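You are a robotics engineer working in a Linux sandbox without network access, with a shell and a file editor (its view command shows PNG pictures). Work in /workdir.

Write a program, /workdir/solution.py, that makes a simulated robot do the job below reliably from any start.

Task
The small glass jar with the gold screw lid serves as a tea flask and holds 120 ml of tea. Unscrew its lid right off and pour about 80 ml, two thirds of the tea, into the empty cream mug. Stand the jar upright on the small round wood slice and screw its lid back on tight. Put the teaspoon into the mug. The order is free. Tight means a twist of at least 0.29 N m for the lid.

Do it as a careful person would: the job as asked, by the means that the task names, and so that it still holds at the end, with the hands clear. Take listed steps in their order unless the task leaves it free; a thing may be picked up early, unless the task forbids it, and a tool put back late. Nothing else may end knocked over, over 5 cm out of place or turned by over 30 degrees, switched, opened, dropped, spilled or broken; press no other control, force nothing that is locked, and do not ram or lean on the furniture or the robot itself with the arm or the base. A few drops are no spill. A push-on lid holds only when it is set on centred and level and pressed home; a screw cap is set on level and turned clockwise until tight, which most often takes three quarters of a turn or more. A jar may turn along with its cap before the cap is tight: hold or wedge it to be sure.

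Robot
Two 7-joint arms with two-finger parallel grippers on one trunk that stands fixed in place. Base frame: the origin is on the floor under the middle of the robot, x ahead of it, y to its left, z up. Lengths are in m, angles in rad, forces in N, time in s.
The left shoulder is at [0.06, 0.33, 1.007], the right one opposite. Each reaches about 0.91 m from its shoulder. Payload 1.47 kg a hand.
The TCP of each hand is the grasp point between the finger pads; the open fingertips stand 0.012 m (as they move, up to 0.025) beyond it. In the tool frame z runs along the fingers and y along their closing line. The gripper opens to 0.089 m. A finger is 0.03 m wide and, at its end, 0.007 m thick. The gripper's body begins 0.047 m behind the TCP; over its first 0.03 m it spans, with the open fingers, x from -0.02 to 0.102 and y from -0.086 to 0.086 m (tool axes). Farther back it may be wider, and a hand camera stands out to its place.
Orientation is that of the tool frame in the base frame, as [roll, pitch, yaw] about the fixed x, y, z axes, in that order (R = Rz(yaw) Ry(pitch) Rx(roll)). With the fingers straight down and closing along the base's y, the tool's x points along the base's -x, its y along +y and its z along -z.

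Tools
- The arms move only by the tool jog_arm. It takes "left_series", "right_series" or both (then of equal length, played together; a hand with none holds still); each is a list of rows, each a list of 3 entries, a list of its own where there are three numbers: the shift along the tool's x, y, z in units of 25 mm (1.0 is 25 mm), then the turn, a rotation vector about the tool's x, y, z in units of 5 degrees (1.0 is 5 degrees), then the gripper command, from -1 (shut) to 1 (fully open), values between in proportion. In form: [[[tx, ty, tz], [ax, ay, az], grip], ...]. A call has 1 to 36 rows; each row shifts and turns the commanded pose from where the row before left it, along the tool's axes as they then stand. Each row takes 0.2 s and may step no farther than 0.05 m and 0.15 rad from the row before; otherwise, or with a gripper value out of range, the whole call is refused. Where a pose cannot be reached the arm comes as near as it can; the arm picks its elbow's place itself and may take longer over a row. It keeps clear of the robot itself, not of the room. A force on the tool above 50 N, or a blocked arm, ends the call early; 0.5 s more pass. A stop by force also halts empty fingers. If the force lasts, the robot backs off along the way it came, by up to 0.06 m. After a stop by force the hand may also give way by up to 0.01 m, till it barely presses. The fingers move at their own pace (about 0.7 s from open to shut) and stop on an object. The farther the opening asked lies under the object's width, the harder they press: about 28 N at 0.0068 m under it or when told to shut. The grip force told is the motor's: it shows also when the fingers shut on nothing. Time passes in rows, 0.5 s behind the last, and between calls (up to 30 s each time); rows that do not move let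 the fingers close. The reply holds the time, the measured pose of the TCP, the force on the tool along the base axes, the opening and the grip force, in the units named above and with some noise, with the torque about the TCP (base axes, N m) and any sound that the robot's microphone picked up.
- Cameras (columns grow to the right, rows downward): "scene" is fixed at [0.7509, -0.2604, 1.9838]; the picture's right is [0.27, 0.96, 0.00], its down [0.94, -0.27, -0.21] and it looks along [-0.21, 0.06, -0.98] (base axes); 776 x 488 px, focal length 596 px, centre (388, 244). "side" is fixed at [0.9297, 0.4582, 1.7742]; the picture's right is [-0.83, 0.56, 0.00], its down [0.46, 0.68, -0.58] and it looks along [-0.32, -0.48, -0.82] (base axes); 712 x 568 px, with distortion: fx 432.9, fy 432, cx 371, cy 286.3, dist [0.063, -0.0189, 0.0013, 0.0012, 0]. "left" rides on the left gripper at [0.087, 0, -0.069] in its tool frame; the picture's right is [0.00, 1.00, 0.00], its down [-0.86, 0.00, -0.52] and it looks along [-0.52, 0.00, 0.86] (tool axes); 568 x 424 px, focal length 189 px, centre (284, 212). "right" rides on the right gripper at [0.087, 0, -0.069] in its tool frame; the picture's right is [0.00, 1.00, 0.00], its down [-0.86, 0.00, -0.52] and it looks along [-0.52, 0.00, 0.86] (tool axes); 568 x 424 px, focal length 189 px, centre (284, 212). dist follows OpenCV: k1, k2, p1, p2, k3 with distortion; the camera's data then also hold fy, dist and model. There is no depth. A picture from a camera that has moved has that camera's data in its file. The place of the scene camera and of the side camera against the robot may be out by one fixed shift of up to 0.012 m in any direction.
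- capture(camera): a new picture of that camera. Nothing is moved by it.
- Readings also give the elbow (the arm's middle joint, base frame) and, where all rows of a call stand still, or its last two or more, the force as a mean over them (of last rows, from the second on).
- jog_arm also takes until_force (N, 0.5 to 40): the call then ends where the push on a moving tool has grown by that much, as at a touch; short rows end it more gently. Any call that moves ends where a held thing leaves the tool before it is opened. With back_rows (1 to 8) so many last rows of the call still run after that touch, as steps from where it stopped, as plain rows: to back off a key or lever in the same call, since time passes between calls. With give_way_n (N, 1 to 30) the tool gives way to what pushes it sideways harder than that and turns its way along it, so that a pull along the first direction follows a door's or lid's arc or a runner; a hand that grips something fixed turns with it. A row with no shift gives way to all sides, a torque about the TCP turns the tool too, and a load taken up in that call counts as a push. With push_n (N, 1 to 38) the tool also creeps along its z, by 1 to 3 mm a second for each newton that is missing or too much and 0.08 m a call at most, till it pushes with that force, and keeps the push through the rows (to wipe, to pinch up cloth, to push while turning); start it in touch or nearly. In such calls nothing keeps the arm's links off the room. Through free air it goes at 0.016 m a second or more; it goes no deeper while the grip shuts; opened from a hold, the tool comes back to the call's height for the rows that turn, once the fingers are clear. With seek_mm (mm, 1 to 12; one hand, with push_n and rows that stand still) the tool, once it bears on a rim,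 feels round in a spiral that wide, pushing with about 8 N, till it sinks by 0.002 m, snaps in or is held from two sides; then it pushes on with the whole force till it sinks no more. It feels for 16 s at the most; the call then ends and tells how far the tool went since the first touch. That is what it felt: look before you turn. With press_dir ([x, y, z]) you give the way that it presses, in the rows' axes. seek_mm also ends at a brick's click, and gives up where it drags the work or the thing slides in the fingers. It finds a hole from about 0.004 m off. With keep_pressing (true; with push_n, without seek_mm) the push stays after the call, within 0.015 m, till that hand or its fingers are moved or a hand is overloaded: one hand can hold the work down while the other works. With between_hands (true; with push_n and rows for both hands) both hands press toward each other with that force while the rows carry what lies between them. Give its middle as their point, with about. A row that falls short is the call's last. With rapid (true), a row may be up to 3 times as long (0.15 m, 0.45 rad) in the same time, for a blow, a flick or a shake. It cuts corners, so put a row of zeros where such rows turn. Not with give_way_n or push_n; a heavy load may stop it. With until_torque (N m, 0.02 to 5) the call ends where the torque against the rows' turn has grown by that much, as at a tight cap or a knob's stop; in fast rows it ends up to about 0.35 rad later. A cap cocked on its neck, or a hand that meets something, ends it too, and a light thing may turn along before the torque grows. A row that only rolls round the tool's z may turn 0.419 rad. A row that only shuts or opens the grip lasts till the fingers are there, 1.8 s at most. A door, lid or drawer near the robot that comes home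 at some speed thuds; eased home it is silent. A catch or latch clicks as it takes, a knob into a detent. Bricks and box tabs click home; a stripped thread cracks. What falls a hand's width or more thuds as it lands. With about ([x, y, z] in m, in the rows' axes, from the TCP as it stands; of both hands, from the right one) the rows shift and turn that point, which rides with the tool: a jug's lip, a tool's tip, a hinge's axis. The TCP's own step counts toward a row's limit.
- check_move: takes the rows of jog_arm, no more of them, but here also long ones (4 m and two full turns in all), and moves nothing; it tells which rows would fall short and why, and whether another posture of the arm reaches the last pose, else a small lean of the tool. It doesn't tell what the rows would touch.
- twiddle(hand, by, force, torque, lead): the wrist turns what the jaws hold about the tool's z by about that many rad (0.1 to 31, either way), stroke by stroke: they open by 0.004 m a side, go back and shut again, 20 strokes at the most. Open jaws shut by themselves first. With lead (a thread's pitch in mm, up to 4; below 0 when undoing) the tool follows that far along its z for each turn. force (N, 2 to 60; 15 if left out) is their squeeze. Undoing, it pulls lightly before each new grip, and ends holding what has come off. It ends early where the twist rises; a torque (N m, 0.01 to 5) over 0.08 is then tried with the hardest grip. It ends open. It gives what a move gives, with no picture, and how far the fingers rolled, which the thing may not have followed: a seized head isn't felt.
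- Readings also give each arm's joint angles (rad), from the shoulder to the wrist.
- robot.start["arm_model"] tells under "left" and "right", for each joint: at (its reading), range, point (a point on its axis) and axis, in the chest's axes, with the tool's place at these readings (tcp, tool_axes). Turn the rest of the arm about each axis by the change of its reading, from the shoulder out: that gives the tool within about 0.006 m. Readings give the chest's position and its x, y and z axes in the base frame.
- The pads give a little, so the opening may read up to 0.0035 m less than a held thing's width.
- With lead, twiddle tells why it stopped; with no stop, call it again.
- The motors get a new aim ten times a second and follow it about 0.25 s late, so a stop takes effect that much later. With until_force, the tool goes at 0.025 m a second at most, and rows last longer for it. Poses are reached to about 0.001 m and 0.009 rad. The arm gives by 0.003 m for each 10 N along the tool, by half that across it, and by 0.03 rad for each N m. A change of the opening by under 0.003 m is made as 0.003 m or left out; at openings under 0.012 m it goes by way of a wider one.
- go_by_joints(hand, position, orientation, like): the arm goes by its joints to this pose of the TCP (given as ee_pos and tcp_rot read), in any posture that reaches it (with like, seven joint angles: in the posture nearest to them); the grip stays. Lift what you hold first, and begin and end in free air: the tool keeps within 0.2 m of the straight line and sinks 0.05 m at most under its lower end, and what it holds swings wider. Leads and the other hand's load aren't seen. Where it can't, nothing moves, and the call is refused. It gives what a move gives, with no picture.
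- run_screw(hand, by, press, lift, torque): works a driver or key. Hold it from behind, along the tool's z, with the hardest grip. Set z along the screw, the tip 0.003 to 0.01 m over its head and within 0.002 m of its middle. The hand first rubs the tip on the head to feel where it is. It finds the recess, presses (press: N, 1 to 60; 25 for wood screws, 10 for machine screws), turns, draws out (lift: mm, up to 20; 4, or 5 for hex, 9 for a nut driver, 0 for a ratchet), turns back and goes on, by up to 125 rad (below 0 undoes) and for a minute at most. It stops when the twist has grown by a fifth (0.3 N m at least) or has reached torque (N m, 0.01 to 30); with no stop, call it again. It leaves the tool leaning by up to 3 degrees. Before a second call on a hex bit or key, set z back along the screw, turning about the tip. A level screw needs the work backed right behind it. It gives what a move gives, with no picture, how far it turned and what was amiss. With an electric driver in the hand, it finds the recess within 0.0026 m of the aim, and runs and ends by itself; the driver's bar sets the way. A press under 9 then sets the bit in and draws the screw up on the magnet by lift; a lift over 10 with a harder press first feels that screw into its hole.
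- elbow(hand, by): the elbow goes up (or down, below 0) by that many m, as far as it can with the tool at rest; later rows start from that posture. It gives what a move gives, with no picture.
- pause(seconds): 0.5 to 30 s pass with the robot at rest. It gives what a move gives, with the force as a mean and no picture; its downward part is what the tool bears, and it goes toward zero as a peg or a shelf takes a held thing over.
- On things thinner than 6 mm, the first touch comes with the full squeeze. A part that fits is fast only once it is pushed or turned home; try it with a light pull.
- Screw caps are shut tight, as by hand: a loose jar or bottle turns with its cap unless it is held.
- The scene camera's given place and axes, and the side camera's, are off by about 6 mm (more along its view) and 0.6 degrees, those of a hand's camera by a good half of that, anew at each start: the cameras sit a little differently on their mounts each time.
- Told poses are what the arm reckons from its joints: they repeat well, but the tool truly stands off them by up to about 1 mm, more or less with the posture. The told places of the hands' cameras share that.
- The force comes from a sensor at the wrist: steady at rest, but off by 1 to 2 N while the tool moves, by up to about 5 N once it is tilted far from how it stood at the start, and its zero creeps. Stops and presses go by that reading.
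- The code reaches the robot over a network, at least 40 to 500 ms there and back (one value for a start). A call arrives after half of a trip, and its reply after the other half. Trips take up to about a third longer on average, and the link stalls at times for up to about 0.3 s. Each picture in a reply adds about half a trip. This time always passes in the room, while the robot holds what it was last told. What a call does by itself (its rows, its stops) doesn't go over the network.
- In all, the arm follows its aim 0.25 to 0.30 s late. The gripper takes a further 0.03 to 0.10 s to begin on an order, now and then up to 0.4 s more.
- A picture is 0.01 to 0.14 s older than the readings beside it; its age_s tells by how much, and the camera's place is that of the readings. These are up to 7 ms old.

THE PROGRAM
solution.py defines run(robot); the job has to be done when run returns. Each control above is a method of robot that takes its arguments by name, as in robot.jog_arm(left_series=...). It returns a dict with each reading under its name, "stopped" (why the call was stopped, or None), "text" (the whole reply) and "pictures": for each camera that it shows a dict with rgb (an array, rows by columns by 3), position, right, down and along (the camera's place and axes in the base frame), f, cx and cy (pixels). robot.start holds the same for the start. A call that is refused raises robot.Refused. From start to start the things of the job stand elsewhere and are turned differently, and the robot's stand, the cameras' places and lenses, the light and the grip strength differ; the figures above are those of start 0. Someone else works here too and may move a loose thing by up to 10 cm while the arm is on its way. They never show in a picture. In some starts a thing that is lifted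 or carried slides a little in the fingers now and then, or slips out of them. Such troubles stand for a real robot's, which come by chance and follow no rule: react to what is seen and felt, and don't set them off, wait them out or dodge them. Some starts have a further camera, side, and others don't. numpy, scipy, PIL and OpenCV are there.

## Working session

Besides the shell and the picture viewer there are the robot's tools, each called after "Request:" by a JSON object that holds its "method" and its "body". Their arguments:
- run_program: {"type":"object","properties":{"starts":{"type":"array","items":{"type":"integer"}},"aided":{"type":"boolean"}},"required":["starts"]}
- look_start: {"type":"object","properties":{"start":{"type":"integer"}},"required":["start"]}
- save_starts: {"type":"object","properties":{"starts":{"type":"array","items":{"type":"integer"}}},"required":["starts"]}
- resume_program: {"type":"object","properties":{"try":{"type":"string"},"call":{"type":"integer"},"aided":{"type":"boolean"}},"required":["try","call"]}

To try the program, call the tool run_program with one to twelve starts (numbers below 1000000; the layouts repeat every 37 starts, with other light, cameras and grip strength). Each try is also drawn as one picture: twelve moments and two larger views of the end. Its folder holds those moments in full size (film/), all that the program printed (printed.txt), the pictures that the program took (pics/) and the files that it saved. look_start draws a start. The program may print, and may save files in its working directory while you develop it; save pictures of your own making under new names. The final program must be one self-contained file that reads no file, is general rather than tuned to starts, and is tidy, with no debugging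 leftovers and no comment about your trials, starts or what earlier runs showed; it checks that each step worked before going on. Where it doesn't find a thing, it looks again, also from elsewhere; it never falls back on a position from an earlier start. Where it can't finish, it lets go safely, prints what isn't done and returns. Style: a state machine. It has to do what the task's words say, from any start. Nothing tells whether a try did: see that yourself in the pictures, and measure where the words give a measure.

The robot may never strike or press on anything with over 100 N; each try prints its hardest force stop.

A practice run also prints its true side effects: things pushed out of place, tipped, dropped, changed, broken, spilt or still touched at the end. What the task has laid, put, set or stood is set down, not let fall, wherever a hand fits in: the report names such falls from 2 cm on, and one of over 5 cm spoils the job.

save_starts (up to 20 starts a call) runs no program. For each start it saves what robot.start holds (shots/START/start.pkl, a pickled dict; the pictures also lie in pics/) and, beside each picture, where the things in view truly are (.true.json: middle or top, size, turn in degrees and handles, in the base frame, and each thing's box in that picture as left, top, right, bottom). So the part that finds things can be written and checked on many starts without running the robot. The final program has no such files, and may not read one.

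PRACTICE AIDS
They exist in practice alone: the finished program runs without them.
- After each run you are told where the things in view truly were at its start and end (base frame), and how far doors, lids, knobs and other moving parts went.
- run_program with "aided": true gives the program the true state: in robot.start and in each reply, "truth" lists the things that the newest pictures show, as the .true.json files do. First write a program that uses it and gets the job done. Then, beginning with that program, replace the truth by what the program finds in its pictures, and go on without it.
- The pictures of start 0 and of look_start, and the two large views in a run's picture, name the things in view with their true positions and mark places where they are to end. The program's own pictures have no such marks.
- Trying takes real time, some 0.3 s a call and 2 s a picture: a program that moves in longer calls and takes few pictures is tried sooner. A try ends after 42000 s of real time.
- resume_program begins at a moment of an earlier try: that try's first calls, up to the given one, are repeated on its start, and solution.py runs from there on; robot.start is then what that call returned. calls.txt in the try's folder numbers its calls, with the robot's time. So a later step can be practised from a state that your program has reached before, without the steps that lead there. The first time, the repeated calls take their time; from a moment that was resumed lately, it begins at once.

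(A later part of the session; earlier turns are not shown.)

```bash
cd /workdir && cat src/d_jar.py src/e_arm.py
```

```text
# ---------------------------------------------------------------- the jar and its tea

def jar_cells(step=0.0015):
    """Points that fill the jar's inside evenly, and the ml that each stands for."""
    across = np.arange(-0.033, 0.0331, step)
    cells = grid(across, across, np.arange(0, MOUTH_HEIGHT, step)).reshape(-1, 3)
    cells += np.random.default_rng(0).uniform(-step / 2, step / 2, cells.shape)
    wall = np.interp(cells[:, 2], [0.058, 0.071], [JAR_INNER_RADIUS, NECK_INNER_RADIUS])
    return cells[(gap(cells, 0) < wall) & (cells[:, 2] > JAR_FLOOR)], 1e6 * step ** 3


CELLS, CELL_ML = jar_cells()
LIP, LID_MIDDLE = np.array([MOUTH_RADIUS, 0, MOUTH_HEIGHT]), UP * (LID_TOP - LID_HEIGHT / 2)
JAR_HULL = np.vstack([radius * toward(np.arange(0, 360, 20)) + UP * height
                      for radius, height in ((0.037, -0.003), (0.036, 0.06), (0.029, LID_TOP))])


def tilt_that_keeps(volume):
    """Tilt in degrees at which the jar holds just this many ml."""
    tilts = np.arange(100, 20, -2)
    below_lip = CELLS - [NECK_INNER_RADIUS, 0, MOUTH_HEIGHT]
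    kept = [CELL_ML * np.sum(below_lip @ turn([0, 1, 0], tilt)[2] < 0) for tilt in tilts]
    return np.interp(volume, kept, tilts)


def line_on_wall(view, wall, low, high):
    """Height between low and high at which a stretch of wall (points at its foot) turns lighter, and by how much."""
    heights = np.arange(low, high, 0.00025)
    light = np.exp(view.sample(wall + UP * heights[:, None, None])[..., 0]).mean(1)
    index = np.argmax(light[12:] - light[:-12] + light[9:-3] - light[3:-9])
    return heights[index + 6], np.log(light[index + 12] / light[index])


def tea_in_jar(view, foot):
    """ml in the upright jar, from a level view of its near wall; None if no tea line shows."""
    wall = foot + JAR_INNER_RADIUS * toward(heading_of(view.place - foot) + np.arange(-40, 41, 4))
    level, contrast = line_on_wall(view, wall, 0.028, 0.056)
    return 1e6 * np.pi * JAR_INNER_RADIUS ** 2 * (level - JAR_FLOOR) if contrast > 0.25 else None


def tea_in_mug(view, foot):
    """ml in the mug, from how far under the rim the tea meets its far wall; None if no tea line shows."""
    wall = foot + MUG_INNER_RADIUS * toward(heading_of(foot - view.place) + np.arange(-30, 31, 2))
    level, contrast = line_on_wall(view, wall, 0.002, 0.05)
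    level += MUG_HEIGHT - line_on_wall(view, wall, MUG_HEIGHT - 0.008, MUG_HEIGHT + 0.005)[0]
    return 1e6 * np.pi * MUG_INNER_RADIUS ** 2 * (level - MUG_FLOOR) if contrast > 0.15 else None


def tipped_jar(lip, heading, tilt):
    """Pose of the jar (foot; z along it, x toward its lip) when tipped toward heading with its lip at a point."""
    axes = turn(UP, heading) @ turn([0, 1, 0], tilt)
    return Pose(lip - axes @ LIP, axes)


def lid_grip(foot, heading, lean):
    """Tool pose that has the pads on the lid of an upright jar, just clear of the glass."""
    sine, cosine = np.sin(np.radians(lean)), np.cos(np.radians(lean))
    place = foot + UP * (0.075 + 0.022 * cosine + FINGER_HALF_WIDTH * sine) - 0.012 * sine * toward(heading)
    return Pose(place, tool_axes(heading, lean))


def ring_outline(eye, radius, height, half, arc):
    """Points on the outline of a ring round the jar as seen from eye, and the way out at each (jar axes)."""
    radial = toward(heading_of(eye) + np.arange(-arc, arc + 1, 5))
    core = radius * radial + UP * height
    across = np.cross(core - eye, np.cross(UP, radial))
    outward = np.vstack([across, -across]) / np.tile(np.linalg.norm(across, axis=1), 2)[:, None]
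    return np.vstack([core, core]) + half * outward, outward


def collar_outline(eye):
    return ring_outline(eye, COLLAR_RADIUS - COLLAR_HALF, COLLAR_HEIGHT, COLLAR_HALF, 90)


def mouth_outline(eye):
    return ring_outline(eye, MOUTH_RADIUS - MOUTH_HALF, MOUTH_HEIGHT - MOUTH_HALF, MOUTH_HALF, 175)


def lid_outline(eye):
    """In the axes of a jar that the lid would be tight on."""
    radial = toward(np.arange(0, 360, 6))
    flanks = toward(heading_of(eye) + np.degrees(np.arccos(min(LID_RADIUS / gap(eye, 0), 1))) * np.repeat([-1, 1], 6))
    points = [LID_RADIUS * flanks + np.outer(LID_TOP - np.tile(np.linspace(0.1, 0.9, 6), 2) * LID_HEIGHT, UP)]
    outward = [flanks]
    for face, height in ((UP, LID_TOP), (-UP, LID_TOP - LID_HEIGHT)):
        rim = LID_RADIUS * radial + UP * height
        to_side, to_face = ((eye - rim) * radial).sum(1), (eye - rim) @ face
        normal = np.abs(to_face)[:, None] * radial + np.outer(np.abs(to_side), face)
        points.append(rim[to_side * to_face < 0])
        outward.append((normal / np.hypot(to_side, to_face)[:, None])[to_side * to_face < 0])
    return np.vstack(points), np.vstack(outward)


def fit_jar(view, guess, *outlines):
    """The pose near guess at which the outlines lie on edges in the view, and the share of them that does.

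    Collar and lid show as gold, the glass mouth as a thin dark ring.
    """
    gold = 1 - ramp(view.image[..., 2] - np.maximum(view.image[..., 1] - 0.25, 0), 0.5, 0.02) ** 2
    image = np.dstack([gold, ramp(narrow_peaks(-view.image[..., 0], 0.05 * view.focal), 0.03, 0.4)])
    pivot, lever, stiffness = UP * COLLAR_HEIGHT, 0.03, 0.02

    def model(change):
        """The pose for a change (shift, lever times turn), its outline, and the contrast across that outline."""
        def contrast(shifts, depth):
            inner, outer = (view.sample(pose.points(points + shifts + way * outward), image) for way in (-depth, depth))
            return np.choose(layers, np.moveaxis(inner - outer, -1, 0))

        rotation = Rotation.from_rotvec(np.r_[change[3:] / lever, 0]).as_matrix()
        pose = guess @ Pose(pivot + change[:3] - rotation @ pivot, rotation)
        parts = [outline(pose.inverse().points(view.place)) for outline in outlines]
        layers = np.repeat([outline is mouth_outline for outline in outlines], [len(part[0]) for part in parts])
        points, outward = map(np.vstack, zip(*parts))
        return pose, points, outward, contrast

    def fit_from(pitch):
        change = np.array([0, 0, 0, 0, lever * np.radians(pitch)])
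        contrast = model(change)[-1]
        change[:3] = maximise(lambda shifts, _: contrast(shifts[:, None], 0.0012).sum(1), [0] * 3, [0.016] * 3, 17, 1)[0]
        for reach in (0.004, 0.003, 0.003, 0.002, 0.002, 0.001, 0.001, 0.001):
            pose, points, outward, contrast = model(change)
            offsets = np.linspace(-reach, reach, 21)
            profiles = contrast(offsets[:, None, None] * outward, 0.0005)
            miss = offsets[profiles.argmax(0)]
            weight = ramp(profiles.max(0), 0.08, 0.25) / (1 + (2.5 * miss / reach) ** 4)
            slopes = np.hstack([outward, np.cross(points - pivot, outward)[:, :2] / lever])
            change += np.linalg.solve(slopes.T * weight @ slopes + stiffness * np.eye(5),
                                      slopes.T * weight @ miss - stiffness * change)
        return pose, weight.mean()

    return max(map(fit_from, (0, -6, 6)), key=lambda result: result[1])


# ---------------------------------------------------------------- one arm

# The jar held by its lid is "jar"; held by its body it is "glass".
LOAD_WIDTHS = {"jar": (0.045, 0.0615), "lid": (0.045, 0.0615), "glass": (0.06, 0.071), "spoon": (0.0008, 0.03)}


class Arm:
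    """Kinematics, motion, gripper and camera of one arm. readings is shared and kept up to date by both."""

    def __init__(self, robot, hand, readings):
        self.robot, self.hand, self.readings = robot, hand, readings
        model, chest = robot.start["arm_model"][hand], np.array(robot.start["chest position"])
        self.zero, self.limits = np.array(model["at"]), np.array(model["range"]).T + [[0.05], [-0.05]]
        self.pivots, self.joint_axes = chest + model["point"], np.array([unit(axis) for axis in model["axis"]])
        self.zero_pose = Pose(chest + model["tcp"], Rotation.from_matrix(np.transpose(model["tool_axes"])).as_matrix())
        self.shoulder, self.side = self.pivots[0], np.sign(self.pivots[0][1])
        self.mount = self.pose.inverse().points(robot.start["pictures"][hand]["position"])
        self.asked_opening, self.load = FULL_OPENING, None

    @property
    def pose(self):
        return Pose(self.reading("ee_pos"), Rotation.from_euler("xyz", self.reading("tcp_rot")).as_matrix())

    def reading(self, name):
        return np.array(self.readings[f"{self.hand}_{name}"])

    def heading_to(self, point):
        return heading_of(point - self.shoulder)

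    def kinematics(self, joints):
        """Tool pose and Jacobian; turns are weighted by a lever of 0.3 m."""
        chain, pivots, axes = Pose(np.zeros(3), np.eye(3)), [], []
        turns = Rotation.from_rotvec(self.joint_axes * (joints - self.zero)[:, None]).as_matrix()
        for pivot, axis, rotation in zip(self.pivots, self.joint_axes, turns):
            pivots.append(chain.points(pivot))
            axes.append(chain.axes @ axis)
            chain = chain @ Pose(pivot - rotation @ pivot, rotation)
        pose = chain @ self.zero_pose
        return pose, np.hstack([np.cross(axes, pose.place - pivots), 0.3 * np.array(axes)]).T

    def solve(self, pose, joints, weights=1.0):
        """Joint angles near the given ones that reach pose, and how freely the arm moves there (0: out of reach)."""
        for _ in range(30):
            now, jacobian = self.kinematics(joints)
            shift, rotation = now.way_to(pose)
            error = np.r_[shift, 0.3 * rotation]
            if np.linalg.norm(error) < 3e-4:
                return joints, np.linalg.svd(jacobian, compute_uv=False)[-1]
            jacobian = jacobian * weights
            change = weights * (jacobian.T @ np.linalg.solve(jacobian @ jacobian.T + 1e-4 * np.eye(6), error))
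            joints = np.clip(joints + change * min(1, 0.4 / np.abs(change).max()), *self.limits)
        return joints, 0.0

    def posture(self, pose, *onward):
        """An elbow-up posture for pose from which the onward poses are within easy reach, or None."""
        heading = self.heading_to(pose.place - 0.3 * pose.axes[:, 2])
        roll = wrapped(heading_of(pose.axes[:, 1]) + 90 - heading)
        sense = np.sign(self.joint_axes[0][2])
        for wrist in (np.clip(roll, -150, 150), -150 * np.sign(roll))[:1 + (abs(roll) > 120)]:
            seed = np.array([sense * np.radians(heading), 0.5, 0, 1.5, 0, 0.8, -sense * np.radians(wrist)])
            joints, freedom = self.solve(pose, seed, np.array([1, 1, 0.1, 1, 1, 1, 1]))
            if freedom > 0.04 and all(self.solve(other, joints)[1] > 0.04 for other in onward):
                return joints
        return None

    def can_follow(self, poses):
        """Whether the arm can be led through poses from where it stands, with no joint whipping round."""
        joints = self.reading("joint angles")
        for pose in steps_along(self.pose, poses, 0.01, 0.03):
            before, (joints, freedom) = joints, self.solve(pose, joints)
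            if freedom == 0 or np.abs(joints - before).max() > 0.2:
                return False
        return True

    def call(self, control, **arguments):
        """Use a control of the robot, and make sure that what the hand held is still in it."""
        held = self.holding
        reply = control(**arguments)
        self.readings.update(reply)
        if held and not self.holding:
            raise Trouble(f"the {held} has slipped out of the {self.hand} hand")
        return reply

    def jog(self, rows, **options):
        """Play rows. Tells whether a touch, twist or search that was asked for ended them."""
        grip = 2 * self.asked_opening / FULL_OPENING - 1
        series = [[(shift / 0.025).tolist(), (np.degrees(spin) / 5).tolist(), grip] for shift, spin in rows]
        for first in range(0, len(series), 36):
            options[f"{self.hand}_series"] = series[first:first + 36]
            stopped = self.call(self.robot.jog_arm, **options)["stopped"]
            if stopped and ("asked" in stopped or "seek_mm" in options):
                return True
            if stopped:
                raise Trouble(stopped)
        return False

    def move(self, *poses, step=0.025, step_angle=0.12, **options):
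        """Lead the tool through poses, and make sure that it arrives unless a touch or twist stops it."""
        path = [self.pose, *steps_along(self.pose, poses, step, step_angle)]
        touched = self.jog([np.array(a.way_to(b)) @ a.axes for a, b in zip(path, path[1:])], **options)
        if not touched and not self.is_at(poses[-1], 0.015, 0.08):
            raise Trouble(f"the {self.hand} hand fell short")
        return touched

    def is_at(self, pose, distance, angle):
        shift, rotation = self.pose.way_to(pose)
        return np.linalg.norm(shift) < distance and np.linalg.norm(rotation) < angle

    def settle(self, *poses, **options):
        """Move, then take out what error is left."""
        self.move(*poses, **options)
        if not self.is_at(poses[-1], 0.0008, 0.008):
            self.move(poses[-1])

    def travel(self, pose, *onward):
        """Go through free air to pose, in a posture that suits the onward poses."""
        joints = self.posture(pose, *onward)
        if joints is None:
            raise Trouble(f"a place is out of the {self.hand} hand's reach")
        try:
            self.call(self.robot.go_by_joints, hand=self.hand, position=pose.place.tolist(), like=joints.tolist(),
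                      orientation=Rotation.from_matrix(pose.axes).as_euler("xyz").tolist())
        except self.robot.Refused:
            if not self.can_follow([pose]):
                raise
            self.move(pose)
        if self.readings["stopped"] or not self.is_at(pose, 0.015, 0.08):
            raise Trouble(self.readings["stopped"] or f"the {self.hand} hand fell short")

    def grip(self, opening):
        self.asked_opening = opening
        self.jog(np.zeros((1, 2, 3)))

    def grasp(self, load):
        self.grip(0)
        self.load = load
        if not self.holding:
            raise Trouble(f"the {self.hand} hand has missed the {load}")

    @property
    def holding(self):
        """The load, while the fingers are still shut on something of its width."""
        narrowest, widest = LOAD_WIDTHS.get(self.load, (0, 0))
        return self.load if self.asked_opening == 0 and narrowest < self.reading("grip_width") < widest else None

    def look(self):
        picture = self.robot.capture(camera=self.hand)["pictures"][self.hand]
        return View(picture, self.pose, float(self.reading("grip_width")), self.mount)
```

```bash
cd /workdir && sed -n 1,340p src/f_job.py
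```

```text
# ---------------------------------------------------------------- the job

GOALS = {"pour": "pouring two thirds of the tea into the mug", "close": "screwing the lid back on tight",
         "stand": "standing the jar on the wood slice", "spoon": "putting the teaspoon into the mug"}
TRIES = 6  # troubles after which a goal is given up
TEA, SERVING, SERVING_MARGIN = 120.0, 80.0, 6.0  # ml
TEA_LAG = 9.0  # ml more than the tilt alone keeps back are still in the jar when the stream has thinned out
STATION = np.array([0.68, 0.18, 0.93])  # the jar's foot while both hands work on it; y is toward the lid hand
BODY_GRIP_HEIGHT, BODY_GRIP_LEAN, CARRYING_TILT = 0.026, 96, 25
LIFT = 0.14  # carries the jar over the mug
TRAVEL_HEIGHT = 0.96
STROKE = 155  # degrees that the lid hand can roll either way
SNUG_TWIST, TIGHT_TWIST, FULL_TWIST = 0.15, 0.35, 0.47  # N m
OUTLINE_FIT = 0.25
AROUND_LID, AROUND_SPOON = 0.076, 0.022  # openings
HEADING_OFFSETS = np.array([0, 20, -20, 40, -40, 60, -60, 80, -80])
POUR_ROLLS = np.array([0, 20, -20, 32, -32, 45, -45])
LOOKOUTS = [[(0.56, 0.15), (0.56, 0.42)], [(0.70, 0.13), (0.72, 0.33), (0.66, 0.55), (0.45, 0.36)]]


class Places(dict):
    def __missing__(self, name):
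        raise Trouble(f"the {name} has not been found")


class Job:
    """Each state is a method that returns the next state. A state that meets trouble leads to recover."""

    def __init__(self, robot):
        readings = dict(robot.start)
        self.robot, self.arms = robot, [Arm(robot, hand, readings) for hand in HANDS]
        self.lid_arm, self.pour_arm = self.arms
        self.places, self.desk_map = Places(), None
        self.spoon_heading = self.handle_heading = self.pour_heading = self.pour_roll = self.lean = 0.0
        self.jar_in_hand = self.grip_on_lid = self.grip_on_spoon = self.spoon_rest = None
        self.tea, self.pours, self.lid_off = TEA, 0, False
        self.goal, self.done, self.troubles = "pour", {"close"}, Counter()

    @property
    def carrier(self):
        return next((arm for arm in (self.lid_arm, self.pour_arm) if arm.holding), None)

    # ------------------------------------------------------------ looking

    def nearest_arm(self, point):
        return min(self.arms, key=lambda arm: gap(point, arm.shoulder))

    @staticmethod
    def go_to_lookout(arm, spot=LOOKOUTS[0][-1]):
        arm.travel(Pose(np.array([spot[0], arm.side * spot[1], 1.0]), tool_axes(0, 35)))

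    @staticmethod
    def look_down_at(arm, point):
        heading = arm.heading_to(point)
        reach = np.clip(gap(point, arm.shoulder) - 0.085, 0.4, 0.8)
        place = at_height(arm.shoulder + reach * toward(heading), TRAVEL_HEIGHT)
        arm.travel(Pose(place, tool_axes(heading, 30 if reach < 0.7 else 37)))
        return arm.look()

    def note(self, name, sighting):
        self.places[name] = sighting.place
        if name == "spoon":
            self.spoon_heading = sighting.heading

    def refresh(self, name, view, leeway=0.02):
        """Take a thing's place from a closer view, and return how far that lies from the one held so far."""
        before = self.places[name]
        sighting = sight([view], name, before, 0.12)
        if sighting.fit < SURE_FIT[name]:
            sighting = sight([view], name, before, 0.01)
        if sighting.fit < LIKELY_FIT:
            raise Trouble(f"the {name} is not where it was")
        self.note(name, sighting)
        if gap(sighting.place, before) > leeway:
            raise Trouble(f"the {name} has moved")
        return sighting.place - before

    def check_still_covered(self, name, view):
        """A thing that should be hidden under the jar must not show anywhere else."""
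        sighting = sight([view], name, self.places[name], 0.12)
        if sighting.fit > SURE_FIT[name] and gap(sighting.place, self.places[name]) > 0.012:
            self.note(name, sighting)
            raise Trouble(f"the {name} has moved")

    def search(self, names, arms):
        """Look over the desk, from more places if need be, and go nearer to doubtful matches. Returns the views."""
        views, missing = [], list(names)
        for spots in LOOKOUTS:
            for arm, spot in itertools.product(arms, spots):
                self.go_to_lookout(arm, spot)
                views.append(arm.look())
            for name in list(missing):
                sighting = sight(views, name)
                if LIKELY_FIT < sighting.fit < SURE_FIT[name] + 0.08:
                    arm = min(arms, key=lambda each: gap(sighting.place, each.shoulder))
                    views.append(self.look_down_at(arm, sighting.place))
                    self.go_to_lookout(arm)
                    sighting = sight(views[-1:], name, sighting.place, 0.05)
                if sighting.fit > SURE_FIT[name]:
                    self.note(name, sighting)
                    missing.remove(name)
            if not missing:
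                break
        for name in missing:
            self.places.pop(name, None)
        return views

    def see_jar(self, guess, *outlines):
        """The pour hand's view with the jar blanked out, and the pose that these outlines show in it."""
        view = self.pour_arm.look()
        pose, fit = fit_jar(view, guess, *outlines)
        if fit < OUTLINE_FIT:
            raise Trouble("the jar is not to be seen between the hands")
        view.hide((view.tool.inverse() @ pose).points(JAR_HULL))
        return view, pose

    def watch_jar(self):
        """See how the jar sits in the pour hand, where it may have slid."""
        view, jar = self.see_jar(self.held_jar(), collar_outline, mouth_outline if self.lid_off else lid_outline)
        self.jar_in_hand = self.pour_arm.pose.inverse() @ jar
        return view

    def look_past_jar(self):
        view = self.carrier.look()
        view.hide(lid_grip(np.zeros(3), 0, self.lean).inverse().points(JAR_HULL))
        return view

    # ------------------------------------------------------------ planning

    def room(self, pose, opening, with_jar=False, hollow=0.0):
        """How far a hand at pose stays from the mug, its handle and, if asked, the jar."""
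        points, mug = pose.points(hand_points(opening)), self.places["mug"]
        rooms = [clearance(points, mug, MUG_RADIUS, MUG_HEIGHT, hollow)]
        rooms += [clearance(points, mug + out * toward(self.handle_heading), 0.01, MUG_HEIGHT - 0.01)
                  for out in (0.05, 0.068)]
        if with_jar and "jar" in self.places:
            rooms.append(clearance(points, self.places["jar"], JAR_RADIUS, LID_TOP + SLICE_HEIGHT))
        return min(rooms)

    def lid_grips(self, arm, *feet):
        """The least lean that serves for the jar at all these places, and the grip at each; None if there is none."""
        def grip_at(foot, lean, room):
            headings = arm.heading_to(foot) + np.roll(HEADING_OFFSETS, -self.troubles[self.goal])
            grips = (lid_grip(foot, heading, lean) for heading in headings)
            return next((grip for grip in grips if self.room(grip, AROUND_LID) > room
                         and arm.posture(grip.moved(UP * LIFT), grip) is not None), None)

        for room, lean in itertools.product((0.015, 0.005), range(0, 51, 5)):
            grips = [grip_at(foot, lean, room) for foot in feet]
            if all(grips):
                return lean, grips
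        return None

    def carrying_grip(self, foot):
        """The grip for the carried jar at foot, with the lean that it is held at; None if there is none."""
        arm = self.carrier
        grips = [lid_grip(foot, heading, self.lean) for heading in arm.heading_to(foot) + HEADING_OFFSETS]
        return next((grip for room, grip in itertools.product((0.015, 0.004), grips)
                     if self.room(grip, AROUND_LID) > room and arm.can_follow([grip.moved(UP * LIFT), grip])), None)

    def free_spot(self, radius, *arms):
        """The place nearest to these arms with bare desk all round and room for the hand."""
        points, bare = self.desk_map
        for name, size in (("mug", 0.1), ("slice", 0.04), ("spoon", 0.07), ("jar", 0.07)):
            if name in self.places:
                bare = np.minimum(bare, gap(points, self.places[name]) - size)
        points = points[bare > radius]
        if not len(points):
            raise Trouble("there is no free place on the desk")
        return points[np.argmin(np.max([gap(points, arm.shoulder) for arm in arms], axis=0))]

    def spot_for_both(self):
        return self.free_spot(0.055, *self.arms)

    def share_out_hands(self):
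        """The pour hand has to reach the mug; the lid hand had best reach both jar and slice."""
        def cost(pair):
            lid_arm, pour_arm = pair
            stretch = gap(self.places["mug"], pour_arm.shoulder)
            feet = [self.places[name] for name in ("jar", "slice") if name in self.places]
            relays = sum(self.lid_grips(lid_arm, foot) is None for foot in feet)
            return relays + stretch * (1 if stretch < 0.85 else 100)

        self.lid_arm, self.pour_arm = min(itertools.permutations(self.arms), key=cost)

    def station(self, tilt=0.0):
        foot = STATION * [1, self.lid_arm.side, 1]
        return Pose(foot, turn(UP, self.pour_arm.heading_to(foot)) @ turn([0, 1, 0], tilt))

    def station_grip(self, foot):
        """The lid hand's leaning grip at the station, turned to keep clear of the other hand's camera."""
        heading = self.pour_arm.heading_to(foot) - self.lid_arm.side * (80 + 0.8 * self.lean)
        return lid_grip(foot, heading, self.lean)

    def body_grip(self, back=0.0):
        """The pour hand's grip at the station, or a pose short of it. Far back it points down, to spare the wrist."""
        rise, lean = (0.02, 68) if back > 0.1 else (0, BODY_GRIP_LEAN)
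        return self.station() @ Pose(np.array([-back, 0, BODY_GRIP_HEIGHT + rise]), tool_axes(0, lean))

    def held_jar(self):
        return self.pour_arm.pose @ self.jar_in_hand

    def pour_grip(self, jar):
        return jar @ self.jar_in_hand.inverse()

    def pouring(self, tilt, back=0.0):
        """The pour hand's pose with the jar's lip over the mug, as low as the jar's side allows.

        The first trickle clings to the glass, so the lip starts beyond the mug's middle.
        Rolling the hand round to the jar's side takes it to a far mug.
        """
        height = MUG_HEIGHT + np.interp(tilt, [25, 50, 60, 70, 80, 90], [0.11, 0.068, 0.05, 0.037, 0.028, 0.021])
        beyond = np.interp(tilt, [66, 78], [0.01, 0.001]) - back
        lip = self.places["mug"] + UP * height + beyond * toward(self.pour_heading)
        jar = tipped_jar(lip, self.pour_heading, tilt)
        return self.pour_grip(Pose(jar.place, jar.axes @ turn(UP, self.pour_roll)))

    @staticmethod
    def above(arm, pose):
        """Clear over a pose near the desk; drawn in where the arm is near the end of its reach."""
        drawn_in = np.clip(gap(pose.place, arm.shoulder) - 0.65, 0, 0.035)
        return pose.raised_to(TRAVEL_HEIGHT - 0.02).moved(-drawn_in * toward(arm.heading_to(pose.place)))

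    # ------------------------------------------------------------ states: getting the jar

    def calibrate(self):
        for arm in self.arms:
            arm.grip(FULL_OPENING)
            views = [arm.look()]
            self.go_to_lookout(arm)
            arm.mount = arm.mount + mount_error(views + [arm.look()])
        return self.survey

    def survey(self):
        slice_before = self.places.get("slice")
        views = self.search(["mug", "jar", "spoon"] + ["slice"] * ("stand" not in self.done), self.arms)
        self.desk_map = bare_desk(views)
        wood = self.places.get("slice", slice_before)
        if wood is not None and "jar" in self.places and gap(self.places["jar"], wood) < SLICE_RADIUS:
            self.places.update(slice=wood, jar=self.places["jar"] + UP * SLICE_HEIGHT)
        else:
            self.done.discard("stand")
        arm = self.nearest_arm(self.places["mug"])
        view = self.look_down_at(arm, self.places["mug"])
        self.go_to_lookout(arm)
        self.refresh("mug", view)
        self.handle_heading = handle_heading(views + [view, view], self.places["mug"])
        if "spoon" not in self.places and spoon_in_mug(view, self.places["mug"]) > IN_MUG_FIT:
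            self.done.add("spoon")
        return self.decide

    def take_jar(self):
        """Lift the jar by its lid. Where the hand that needs it can't reach it, the other one passes it on."""
        jar = self.places["jar"]
        if self.goal == "stand":
            arm, onward = self.nearest_arm(self.places["slice"]), [self.places["slice"]]
        else:
            self.share_out_hands()
            arm, onward = self.lid_arm, []
        plan, after = self.lid_grips(arm, jar, *onward), self.decide
        if plan is None:
            arm = self.nearest_arm(jar)
            plan, after = self.lid_grips(arm, jar, self.spot_for_both()), self.pass_jar_on
        if plan is None:
            raise Trouble("the jar is out of reach")
        self.lean, grip = plan[0], plan[1][0]
        arm.travel(grip.moved(UP * LIFT), grip)
        grip = grip.moved(self.refresh("jar", arm.look()))
        arm.move(grip.moved(UP * 0.03))
        grip = grip.moved(self.refresh("jar", arm.look(), 0.012))
        arm.grip(AROUND_LID)
        if arm.move(grip.moved(UP * 0.02), grip, step=0.005, until_force=6):
            raise Trouble("the fingers met something beside the lid")
        arm.grasp("jar")
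        arm.move(grip.moved(UP * LIFT), step=0.015)
        del self.places["jar"]
        return after

    def hand_over(self):
        """Show the jar to the pour hand's camera at the level of the tea, then pass it into that hand."""
        arm, station = self.pour_arm, self.station()
        shown = station.moved(UP * 0.055)
        self.lid_arm.settle(self.station_grip(shown.place))
        arm.travel(self.body_grip(0.12))
        arm.move(self.body_grip(0.07), self.body_grip(0.045))
        view, jar = self.see_jar(shown, collar_outline, lid_outline)
        ray = jar.points(UP * COLLAR_HEIGHT) - view.place
        foot = view.place + ray * gap(shown.place, view.place) / gap(ray, 0) - UP * COLLAR_HEIGHT
        self.tea = tea_in_jar(view, foot) or TEA
        slide = shown.inverse().points(jar.points(UP * BODY_GRIP_HEIGHT) - UP * BODY_GRIP_HEIGHT)
        self.lid_arm.settle(self.station_grip(station.points(slide * [0, -1, -1])))
        arm.settle(self.body_grip(), step=0.015)
        arm.grasp("glass")
        self.jar_in_hand = arm.pose.inverse() @ station
        return self.unscrew

    # ------------------------------------------------------------ states: the lid

    def roll_of(self, pose):
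        """Degrees by which the lid hand is turned anticlockwise from the middle of its range."""
        return wrapped(heading_of(pose.axes[:, 1]) + 90 - self.lid_arm.heading_to(pose.place))

    def rolled(self, place, roll):
        """Poses that take the lid hand upright to place and round to roll, the way that its wrist can go."""
        now = self.lid_arm.pose
        stages = zip(np.linspace(now.place, place, 4), np.linspace(self.roll_of(now), roll, 4))
        return [Pose(at, tool_axes(self.lid_arm.heading_to(at) + angle)) for at, angle in stages][1:]

    def release_lid(self, roll):
        """Let go of the lid and turn to a new roll over it."""
        arm = self.lid_arm
        over = self.held_jar().points(UP * LID_TOP) + UP * 0.032
        arm.grip(FULL_OPENING)
        arm.move(arm.pose.raised_to(over[2]))
        arm.move(*self.rolled(over, roll), step_angle=0.14)

    def grip_lid(self, lid):
        """Take the lid squarely from above. Its pose is that of a jar that it would be tight on."""
        arm = self.lid_arm
        heading = heading_of((lid.inverse() @ arm.pose).axes[:, 0])
        self.grip_on_lid = lid_grip(UP * 0.002, heading, 0)
        grip = lid @ self.grip_on_lid
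        arm.settle(grip.moved(UP * 0.015), grip, step=0.01)
        arm.grasp("lid")

    def level_jar(self):
        self.watch_jar()
        self.pour_arm.settle(self.pour_grip(self.station()))

    def pull_at_lid(self):
        """A light pull: a lid that is not on its thread comes off."""
        arm, seat = self.lid_arm, self.lid_arm.pose
        self.lid_off = True
        self.lid_off = not arm.move(seat.moved(UP * 0.03), step=0.003, until_force=7)

    def unscrew(self):
        arm = self.lid_arm
        self.release_lid(-STROKE)
        self.level_jar()
        self.grip_lid(self.held_jar())
```

```bash
cd /workdir && sed -n 341,800p src/f_job.py
```

```text
        self.done.discard("close")
        arm.move(*self.rolled(arm.pose.place + UP * 0.003, STROKE), step_angle=0.14)
        seat = self.pour_arm.pose.inverse() @ arm.pose
        self.pull_at_lid()
        if not self.lid_off:
            raise Trouble("the lid is still on its thread")
        self.watch_jar()
        self.grip_on_lid = self.jar_in_hand.inverse() @ seat
        return self.decide

    def park_lid_hand(self):
        arm = self.lid_arm
        arm.move(Pose(self.station().place + [0, 0.24 * arm.side, 0.13], arm.pose.axes))

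    def set_lid_on(self):
        arm = self.lid_arm
        self.return_to_station()
        self.level_jar()
        seat = self.held_jar() @ self.grip_on_lid
        arm.move(*self.rolled(seat.place + UP * 0.03, self.roll_of(seat)), seat.moved(UP * 0.03))
        arm.settle(seat.moved(UP * 0.02))
        arm.move(seat.moved(-UP * 0.015), step=0.002, until_force=4)
        if (self.held_jar() @ self.grip_on_lid).way_to(arm.pose)[0][2] > 0.0015:
            arm.jog(np.zeros((3, 2, 3)), push_n=6, seek_mm=6)
        self.lid_off = False
        return self.tighten

    def screw_down(self):
        """Turn the lid clockwise till it is snug, then on in small steps. Returns the greatest twist that was felt."""
        arm, clockwise = self.lid_arm, np.radians([[0, 0, 0], [0, 0, 4]])
        at_rest, twists = arm.reading("wrist_torque")[2], [0]
        if arm.jog([clockwise] * 72, push_n=5, until_torque=SNUG_TWIST):
            for _ in np.arange(-STROKE, self.roll_of(arm.pose), 4):
                arm.jog([clockwise])
                twists.append(arm.reading("wrist_torque")[2] - at_rest)
                if twists[-1] > FULL_TWIST:
                    break
        return max(twists)

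    def tighten(self):
        twist = 0
        for _ in range(3):
            self.release_lid(STROKE)
            jar = self.held_jar()
            off_seat = self.see_jar(jar, lid_outline)[1].points(LID_MIDDLE) - jar.points(LID_MIDDLE)
            self.grip_lid(jar.moved(off_seat))
            if np.linalg.norm(off_seat) > 0.007:
                break
            twist = self.screw_down()
            if twist > TIGHT_TWIST:
                break
        self.pull_at_lid()
        if self.lid_off or twist < TIGHT_TWIST:
            raise Trouble("the lid has not caught its thread" if self.lid_off else "the lid does not get tight")
        print(f"The lid is on with a twist of {twist:.2f} N m.")
        self.done.add("close")
        return self.decide

    def fetch_lid(self):
        """Find a lid that has slipped away: back on the jar, or on the desk."""
        arm = self.lid_arm
        arm.grip(FULL_OPENING)
        self.park_lid_hand()
        self.return_to_station()
        view, jar = self.pour_arm.look(), self.held_jar()
        if fit_jar(view, jar, collar_outline, lid_outline)[1] > fit_jar(view, jar, collar_outline, mouth_outline)[1]:
            self.lid_off = False
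            return self.decide
        aside = at_height(self.pour_arm.shoulder + [0.7, 0, 0], 1.0)
        self.pour_arm.move(self.pour_grip(tipped_jar(aside, 0, CARRYING_TILT)), step=0.02, step_angle=0.07)
        self.search(["lid"], [arm])
        sunk = UP * (LID_TOP - LID_HEIGHT)
        plan = self.lid_grips(arm, self.places["lid"] - sunk)
        if plan is None:
            raise Trouble("the lid is out of reach")
        self.lean, grip = plan[0], plan[1][0]
        arm.travel(self.above(arm, grip), grip)
        grip = grip.moved(self.refresh("lid", arm.look()))
        arm.asked_opening = AROUND_LID
        arm.settle(grip.moved(UP * 0.03))
        arm.move(grip.moved(UP * 0.003), step=0.003, until_force=4)
        arm.grasp("lid")
        arm.move(self.above(arm, grip), step=0.015)
        self.go_to_lookout(arm)
        self.grip_on_lid = self.station().inverse() @ self.station_grip(self.station().place + UP * 0.005)
        self.park_lid_hand()
        return self.decide

    # ------------------------------------------------------------ states: the tea

    def lift_open_jar(self):
        """Bring the jar to its carrying tilt, clear over the mug."""
        jar = self.held_jar()
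        lip = np.maximum(jar.points(LIP), [-1, -1, TRAVEL_HEIGHT])
        carried = tipped_jar(lip, heading_of(jar.axes[:, 1]) - 90, CARRYING_TILT)
        self.pour_arm.move(self.pour_grip(carried), step=0.02, step_angle=0.08)

    def return_to_station(self):
        if gap(self.held_jar().place, self.station().place) > 0.03:
            self.lift_open_jar()
            self.pour_arm.move(self.pour_grip(self.station(CARRYING_TILT)), step=0.02, step_angle=0.07)
        self.pour_arm.move(self.pour_grip(self.station()), step_angle=0.08)

    def approach_mug(self):
        arm, back = self.pour_arm, 0.1 + 0.02 * self.troubles["pour"]
        self.park_lid_hand()
        self.lift_open_jar()
        for self.pour_roll, offset in itertools.product(arm.side * POUR_ROLLS, 0.75 * HEADING_OFFSETS):
            self.pour_heading = arm.heading_to(self.places["mug"]) + offset - 1.5 * self.pour_roll
            way = [self.pouring(CARRYING_TILT, back), self.pouring(42, back), self.pouring(50), self.pouring(88)]
            if (arm.posture(way[-1]) is not None
                    and arm.can_follow(way + way[::-1] + [self.pour_grip(self.station(CARRYING_TILT))])):
                arm.move(*way[:2], step=0.02, step_angle=0.07)
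                self.refresh("mug", self.watch_jar())
                return self.pour
        raise Trouble("the mug is out of the pour hand's reach")

    def pour(self):
        """Tip the jar as far as leaves a third in it, then gauge the tea in the mug; pour again if it is short."""
        arm, serving = self.pour_arm, (SERVING + self.tea * SERVING / TEA) / 2
        brink = tilt_that_keeps(self.tea) - 12
        steepest = tilt_that_keeps(self.tea - serving - TEA_LAG - 3 * min(self.pours, 2))
        arm.settle(self.pouring(brink), step=0.012, step_angle=0.05)
        self.check_still_covered("mug", self.watch_jar())
        tilts = np.r_[np.linspace(brink, steepest - 9, 5), steepest - np.array([6, 3] + [0] * 16),
                      np.arange(steepest - 8, 50, -8)]
        self.pours += 1
        arm.move(*map(self.pouring, tilts), step=0.04, step_angle=0.145)
        arm.move(self.pouring(58, 0.088), step=0.02)
        view = self.watch_jar()
        self.refresh("mug", view)
        poured = tea_in_mug(view, self.places["mug"]) or 0
        print(f"The mug holds about {poured:.0f} ml of the jar's {self.tea:.0f} ml.")
        if poured < serving - SERVING_MARGIN and self.pours < 3:
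            return self.pour
        if abs(poured - serving) < 2 * SERVING_MARGIN:
            self.done.add("pour")
        else:
            self.troubles["pour"] = TRIES
        return self.decide

    # ------------------------------------------------------------ states: putting the jar down

    def take_back(self):
        """Pass the jar back to the lid hand, leaning as its next place needs."""
        arm = self.lid_arm
        plan = self.lid_grips(arm, self.places["slice"]) if "slice" in self.places else None
        self.lean = (plan or self.lid_grips(arm, self.spot_for_both()) or [0])[0]
        self.return_to_station()
        self.release_lid(0)
        self.level_jar()
        grip = self.station_grip(self.held_jar().place)
        arm.move(grip.moved(UP * 0.025), step_angle=0.14)
        arm.settle(grip, step=0.01)
        arm.grasp("jar")
        self.withdraw(self.pour_arm)
        return self.decide

    def set_jar_down(self, grip, foot):
        """Lower the jar till it stands, let go, and see that it stands at foot."""
        arm = self.carrier
        if not arm.move(grip.moved(-UP * 0.02), step=0.002, until_force=4):
            raise Trouble("nothing bears the jar")
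        arm.grip(AROUND_LID)
        self.places["jar"] = foot
        arm.move(grip.moved(UP * (LIFT - SLICE_HEIGHT)))
        arm.grip(FULL_OPENING)
        view = self.look_down_at(arm, foot)
        self.go_to_lookout(arm)
        self.refresh("jar", view, 0.012)
        return view

    def pass_jar_on(self):
        foot = self.spot_for_both()
        grip = self.carrying_grip(foot)
        if grip is None:
            return self.let_go
        self.carrier.move(grip.moved(UP * LIFT), grip.moved(UP * 0.025))
        self.set_jar_down(grip, foot)
        return self.decide

    def stand_jar(self):
        arm = self.carrier
        grip = self.carrying_grip(self.places["slice"]) if "slice" in self.places else None
        if grip is None:
            return self.pass_jar_on
        back = 0.1 + 0.02 * self.troubles["stand"]
        arm.move(grip.moved(UP * LIFT - back * np.cross(UP, grip.axes[:, 1])))
        grip = grip.moved(self.refresh("slice", self.look_past_jar()))
        arm.settle(grip.moved(UP * LIFT), grip.moved(UP * (SLICE_HEIGHT + 0.025)))
        self.check_still_covered("slice", self.look_past_jar())
        view = self.set_jar_down(grip.moved(UP * SLICE_HEIGHT), self.places["slice"] + UP * SLICE_HEIGHT)
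        view.hide(view.tool.inverse().points(self.places["jar"] + JAR_HULL))
        self.check_still_covered("slice", view)
        self.done.add("stand")
        return self.decide

    # ------------------------------------------------------------ states: the spoon

    def spoon_pose(self):
        return Pose(self.places["spoon"], turn(UP, self.spoon_heading))

    def spoon_grips(self, arm, spoon, for_mug):
        """The grips (in the spoon's axes) that an arm can take, best first. Only some of them suit the mug."""
        headings, rolls = ((180,), (0, 6, -6)) if for_mug else ((180, 0), range(-24, 25, 6))
        options = itertools.product(headings, (0, 8, 16, 24, 32, -10, -20), rolls)
        for heading, lean, roll in sorted(options, key=lambda option: abs(option[1]) + 3 * abs(option[2])):
            axes = turn([1, 0, 0], roll) @ tool_axes(heading, lean)
            lowest = FINGER_HALF_WIDTH * abs(axes[2, 0]) + 0.01 * abs(axes[2, 1])
            grip = Pose([-0.021 if for_mug else -0.005, 0, lowest] - finger_reach(AROUND_SPOON) * axes[:, 2], axes)
            if self.can_reach_down(arm, spoon @ grip):
                yield grip

    def can_reach_down(self, arm, pose):
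        return (self.room(pose, AROUND_SPOON, with_jar=True) > 0.006
                and arm.posture(self.above(arm, pose), pose.moved(UP * 0.05), pose) is not None)

    def handy_place(self, arm, grip):
        """The tool pose that lays the spoon ready for a hand that reaches the mug; None if there is none."""
        taker = arm if gap(self.places["mug"], arm.shoulder) < 0.8 else self.nearest_arm(self.places["mug"])
        spot = self.free_spot(0.08, arm, taker)
        headings = taker.heading_to(spot) + 180 + np.array(sorted(range(-160, 181, 20), key=abs))
        spoons = (Pose(spot, turn(UP, heading)) for heading in headings)
        return next((spoon @ grip for spoon in spoons if self.can_reach_down(arm, spoon @ grip)
                     and any(self.spoon_grips(taker, spoon, for_mug=True))), None)

    def spoon_release(self, arm, grip):
        """The tool pose that has the spoon deepest in the mug, slanting as it will lean, and one over it; or None."""
        mug = self.places["mug"]
        for drop, off, slant in itertools.product(np.arange(0.006, 0.04, 0.003), (0, 25, -25, 50, -50), (26, 21, 16)):
            heading = arm.heading_to(mug) + off
            axes = turn(UP, heading + 180) @ turn([0, 1, 0], 90 - slant)
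            tip = mug - 0.022 * toward(heading) + UP * (MUG_FLOOR + drop)
            pose = Pose(tip - axes @ SPOON_TIP, axes) @ grip
            over = pose.moved(UP * (MUG_HEIGHT + 0.03) + 0.015 * toward(heading))
            if self.room(pose, 0.014, True, MUG_INNER_RADIUS) > 0.004 and arm.posture(over, pose) is not None:
                return pose, over
        return None

    def spoon_plan(self):
        """An arm, its grip and, if that grip can't take the spoon into the mug, where to lay it for a better one."""
        arms = sorted(self.arms, key=lambda each: gap(self.places["spoon"], each.shoulder))
        for arm in arms:
            for grip in self.spoon_grips(arm, self.spoon_pose(), for_mug=True):
                if self.spoon_release(arm, grip):
                    return arm, grip, None
        for grip in self.spoon_grips(arms[0], self.spoon_pose(), for_mug=False):
            handy = self.handy_place(arms[0], grip)
            if handy:
                return arms[0], grip, handy
        raise Trouble("the spoon can't be reached")

    def take_spoon(self):
        arm, self.grip_on_spoon, handy = self.spoon_plan()
        pose = self.spoon_pose() @ self.grip_on_spoon
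        arm.travel(self.above(arm, pose), pose)
        self.refresh("spoon", arm.look())
        pose = self.spoon_pose() @ self.grip_on_spoon
        arm.asked_opening = AROUND_SPOON
        arm.settle(pose.moved(UP * 0.05), pose.moved(UP * 0.02))
        if not arm.move(pose.moved(-UP * 0.006), step=0.0015, until_force=3):
            raise Trouble("the fingers did not find the desk")
        arm.move(arm.pose.moved(UP * 0.0005))
        self.spoon_rest = handy or pose
        arm.grasp("spoon")
        arm.move(pose.moved(UP * 0.05), self.above(arm, pose), step=0.015)
        return self.lay_spoon_down if handy else self.put_spoon_in

    def lay_spoon_down(self):
        arm, pose = self.carrier, self.spoon_rest
        self.troubles["spoon"] += 1
        arm.travel(self.above(arm, pose), pose)
        arm.move(pose.moved(UP * 0.05), pose.moved(UP * 0.02))
        arm.move(pose.moved(-UP * 0.004), step=0.002, until_force=3)
        self.withdraw(arm)
        return self.survey

    def put_spoon_in(self):
        arm = self.carrier
        self.refresh("mug", self.look_down_at(arm, self.places["mug"]), 0.15)
        release = self.spoon_release(arm, self.grip_on_spoon)
        if release is None:
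            raise Trouble("the mug is out of reach with the spoon")
        pose, over = release
        arm.travel(over, pose)
        if arm.move(pose, step=0.005, until_force=3) and not arm.is_at(pose, 0.025, 0.1):
            raise Trouble("the spoon met something on its way into the mug")
        arm.grip(0.018)
        out = -0.04 * pose.axes[:, 2]
        arm.move(arm.pose.moved(out + UP * 0.01), over.moved(out), step=0.01)
        arm.grip(FULL_OPENING)
        view = self.look_down_at(arm, self.places["mug"])
        self.go_to_lookout(arm)
        if spoon_in_mug(view, self.places["mug"]) < IN_MUG_FIT:
            raise Trouble("the spoon is not to be seen in the mug")
        self.done.add("spoon")
        return self.decide

    # ------------------------------------------------------------ states: choosing, recovering and ending

    def withdraw(self, arm):
        """Open a hand, take it clear of what is near, and park it."""
        pose = arm.pose
        if pose.place[2] < TRAVEL_HEIGHT - 0.04:
            arm.grip(min(float(arm.reading("grip_width")) + 0.016, FULL_OPENING))
            arm.move(pose.moved(UP * 0.04), self.above(arm, pose))
        arm.grip(FULL_OPENING)
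        if pose.axes[2, 2] > -0.2:
            arm.move(self.body_grip(0.07), self.body_grip(0.12))
        self.go_to_lookout(arm)

    def let_go(self):
        """Set down on a free place what a hand can't take any further."""
        arm = self.carrier
        if arm.holding == "spoon":
            return self.lay_spoon_down
        spot = self.free_spot(0.05, arm)
        lean = np.degrees(np.arccos(-arm.pose.axes[2, 2]))
        over = Pose(at_height(spot, 0.99), tool_axes(arm.heading_to(spot), min(lean, 72)))
        arm.move(over, step=0.02, step_angle=0.08)
        if not arm.move(over.raised_to(DESK), step=0.005, until_force=4):
            raise Trouble(f"nothing bears the {arm.load}")
        self.withdraw(arm)
        return self.decide if self.carrier or not self.goal else self.survey

    def recover(self):
        """Get the hands into free air; with both of them empty, look at everything anew."""
        if self.pour_arm.holding == "glass":
            return self.decide
        for arm in (self.pour_arm, self.lid_arm):
            if not arm.holding:
                self.withdraw(arm)
            elif arm.pose.place[2] < TRAVEL_HEIGHT - 0.04:
                arm.move(arm.pose.moved(UP * 0.04), self.above(arm, arm.pose).raised_to(0.985))
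        return self.decide if self.carrier else self.survey

    def next_step(self):
        """The state that leads on toward the present goal from what the hands hold, or None if there is none."""
        held = self.carrier and self.carrier.holding
        if self.pour_arm.holding == "glass" and self.goal != "spoon":
            if self.goal == "stand":
                return self.let_go if self.lid_off and held == "lid" else self.take_back
            if self.lid_off and held != "lid" and self.troubles[self.goal] < TRIES - 2:
                return self.fetch_lid
            if self.goal == "pour":
                return self.approach_mug if self.lid_off else self.unscrew
            if self.lid_off:
                return self.set_lid_on if held == "lid" else None
            return self.tighten
        if self.goal == "spoon":
            return {None: self.take_spoon, "spoon": self.lay_spoon_down}.get(held, self.let_go)
        if held == "jar":
            if self.goal == "stand":
                return self.stand_jar
            return self.hand_over if self.carrier is self.lid_arm else self.pass_jar_on
        return self.take_jar if "close" in self.done else None

    def decide(self):
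        for self.goal in GOALS:
            if self.goal not in self.done and self.troubles[self.goal] < TRIES and self.next_step():
                return self.next_step()
        self.goal = None
        return self.let_go if self.carrier else None

    def run(self):
        state = self.calibrate
        while state and self.troubles[None] < TRIES:
            try:
                state = state()
            except (Trouble, self.robot.Refused) as trouble:
                print(f"Trouble in {state.__name__}: {trouble}")
                self.troubles[self.goal] += 1
                state = self.recover if self.troubles[self.goal] <= TRIES else self.decide
        undone = [text for goal, text in GOALS.items() if goal not in self.done]
        print(f"Not done: {'; '.join(undone)}." if undone else "The job is done.")


def run(robot):
    Job(robot).run()
```

```bash
cd /workdir && ls runs | tail -12; cat dev/wrap.py; cat dev/x2.py; cat dev/lg.sh; cat build.sh; ls runs/020_start19
```

```text
019_start61
019_start77
020_start10
020_start19
020_start27
020_start28
020_start34
020_start36
020_start49
020_start58
020_start68
020_start88


# ======== development wrapper (not part of the final program)
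import builtins as _b, time as _t, pickle as _p, sys as _s, traceback as _tb
_T0=_t.time(); _SH=[]; _TR={}
def print(*a):
    with open('log.txt','a') as f: _b.print(*a,file=f)
def _where():
    f=_s._getframe(); n=[]
    while f:
        if isinstance(f.f_locals.get('self'),Job) and f.f_code.co_name not in('run','<genexpr>'): n.append(f.f_code.co_name)
        f=f.f_back
    return n[-1] if n else '?'
def _r(v,k=3): return np.round(np.asarray(v,float),k).tolist()
class _Rob:
    def __init__(s,r): s.r=r; s.start=r.start; s.Refused=r.Refused; s.n=0; s.truth(r.start)
    def truth(s,rep):
        t=rep.get('truth') or []
        new={x['name']:x for x in (t['things'] if isinstance(t,dict) and 'things' in t else t) if isinstance(x,dict)}
        _TR.update(new); s.new=new
    def __getattr__(s,name):
        def f(**k):
            rep=getattr(s.r,name)(**k); s.n+=1; s.truth(rep)
            h=k.get('hand') or k.get('camera') or ('left' if 'left_series' in k else 'right')
            if h+'_ee_pos' in rep:
                print(s.n,'[%d]'%(_t.time()-_T0),rep['time_s'],_where(),name[:3],h[0],len(k.get(h+'_series',[])),{a:b for a,b in k.items() if a in('until_force','until_torque','push_n','seek_mm')} or '',rep[h+'_ee_pos'],rep[h+'_tcp_rot'],'F',rep[h+'_contact_force'],'T',rep[h+'_wrist_torque'],'w',rep[h+'_grip_width'],rep[h+'_grasp_force'],'q',_r(rep[h+'_joint angles'],2),('STOP '+rep['stopped'][:70]) if rep['stopped'] else '',*[l for l in rep['text'].split('\n') if 'sound' in l.lower() or 'heard' in l.lower()])
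            return rep
        return f
_look=Arm.look
def _look2(self):
    pic={}
    orig=View.__init__
    def init(v,picture,*a): pic.update(picture); orig(v,picture,*a)
    View.__init__=init
    try: v=_look(self)
    finally: View.__init__=orig
    new=self.robot.new
    _SH.append(dict(n=self.robot.n,state=_where(),hand=self.hand,pic={k:x for k,x in pic.items() if k!='rgb'},pose=tuple(self.pose),w=float(self.reading('grip_width')),mount=self.mount.copy(),truth=dict(_TR),new=list(new),readings={k:x for k,x in self.readings.items() if k.startswith(('left_','right_'))},jih=tuple(_JOB.jar_in_hand) if _JOB.jar_in_hand else None))
    _p.dump(_SH,open('shots.pkl','wb'))
    print(self.robot.n,'LOOK',_where(),self.hand,*['%s %s t%s y%s'%(n,new[n]['centre'],new[n].get('tilt'),new[n].get('yaw')) for n in('button jar','lid','teaspoon') if n in new])
    return v
Arm.look=_look2
_sight=sight
def sight(views,name,*a):
    r=_sight(views,name,*a); t=_TR.get({'jar':'button jar','slice':'birch slice','spoon':'teaspoon'}.get(name,name)); e=''
    if t:
        p=np.array(t['centre'])-(0.019*toward(t['yaw']) if name=='mug' else 0); e='err %s'%_r((r.place-p)[:2]*1000,1)+(' %d'%wrapped(r.heading-t['yaw']) if name=='spoon' else '')
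    print('   SIGHT',_where(),name,'fit %.2f'%r.fit,_r(r.place[:2]),e); return r
_fg=fit_jar
def fit_jar(view,guess,*o):
    p,f=_fg(view,guess,*o); d=guess.inverse()@p; t=_TR.get('button jar')
    print('   SIGHT gold',_where(),len(o),'fit %.2f'%f,'d',_r((d.points(UP*0.08)-UP*0.08)*1000,1),_r(np.degrees(d.axes[:2,2]),1),'err %s'%_r((p.points(UP*0.044)-t['centre'])*1000,1) if t else ''); return p,f
_sm=spoon_in_mug
def spoon_in_mug(v,m):
    r=_sm(v,m); print('   SIGHT spoon_in_mug %.2f'%r); return r
def run(robot):
    global _JOB
    try:
        _JOB=Job(_Rob(robot)); _hook(_JOB); _JOB.run()
    except Exception:
        print(_tb.format_exc()); raise
def _hook(job): pass
_ai=Arm.__init__
def _init(self,robot,hand,readings):
    robot.start=dict(robot.start); robot.start.setdefault('pictures',{})
    if hand not in robot.start['pictures']: robot.start['pictures']=dict(robot.start['pictures'],**robot.r.capture(camera=hand)['pictures'])
    _ai(self,robot,hand,readings)
Arm.__init__=_init
def _hook(job):
    def go():
        L,R=job.arms; job.pour_arm,job.lid_arm=L,R; L.asked_opening=R.asked_opening=0
        st=job.station(); job.jar_in_hand=Pose(st.place+UP*BODY_GRIP_HEIGHT,tool_axes(heading_of(st.axes[:,0]),96)).inverse()@st
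        m=job.places['mug']=np.array([0.764,-0.056,DESK]); h=L.heading_to(m)
        P=Pose(at_height(m-0.19*toward(65)-0.02*toward(h),0.85),tool_axes(40,55))
        R.move(P.raised_to(0.95),P)
        at=lambda t: job.pouring(h,t,-0.004-np.interp(t,*OFF))
        L.settle(at(51))
        L.move(*map(at,TILTS),step=0.04,step_angle=0.145); R.look()
        L.move(*map(at,np.r_[[TILTS[-1]]*HOLD,np.arange(TILTS[-1]-8,50,-8)]),step=0.04,step_angle=0.145); R.look()
        L.move(job.pouring(h,58,0.075)); R.look(); v=L.look(); print('TEA',tea_in_mug(v,sight([v],'mug',m,0.02).place))
    job.run=go
#!/bin/sh
# lg.sh RUN pattern
grep -E "$2" /workdir/runs/$1/log.txt | sed -E 's/ q \[[^]]*\]//; s/STOP stopped in (row [0-9]+) \([a-z]+ hand\):(.{25}).*/\1\2/; s/ T \[[^]]*\]//; s/^([0-9]+) \[[0-9]+\]/\1/; s/button //; s/, /,/g' | cut -c1-${3:-180}
#!/bin/sh
# build.sh [extra dev files]: no args = final program
cd /workdir; cat src/*.py "$@" > solution.py; python3 -c "import ast;ast.parse(open('solution.py').read())"; wc -l solution.py
calls.txt
film
film.png
log.txt
pics
printed.txt
shots.pkl
solution.py
```

```bash
cd /workdir && sed -n 100,120p runs/020_start19/calls.txt | cut -c1-250; cat runs/020_start19/printed.txt | cut -c1-200 | tail -30
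```

```text
100 182.1 s jog_arm
101 183.3 s jog_arm
102 185.1 s jog_arm
103 186.1 s jog_arm
104 188.3 s jog_arm
105 190.3 s go_by_joints
106 192.7 s jog_arm
107 192.8 s capture
108 195.4 s jog_arm
109 197.0 s jog_arm
110 197.1 s capture
111 201.0 s jog_arm
112 202.9 s jog_arm
113 204.7 s jog_arm
114 205.7 s jog_arm
115 207.9 s go_by_joints
116 208.1 s capture
117 210.3 s go_by_joints
118 211.2 s jog_arm
119 212.0 s go_by_joints
120 213.6 s jog_arm
```

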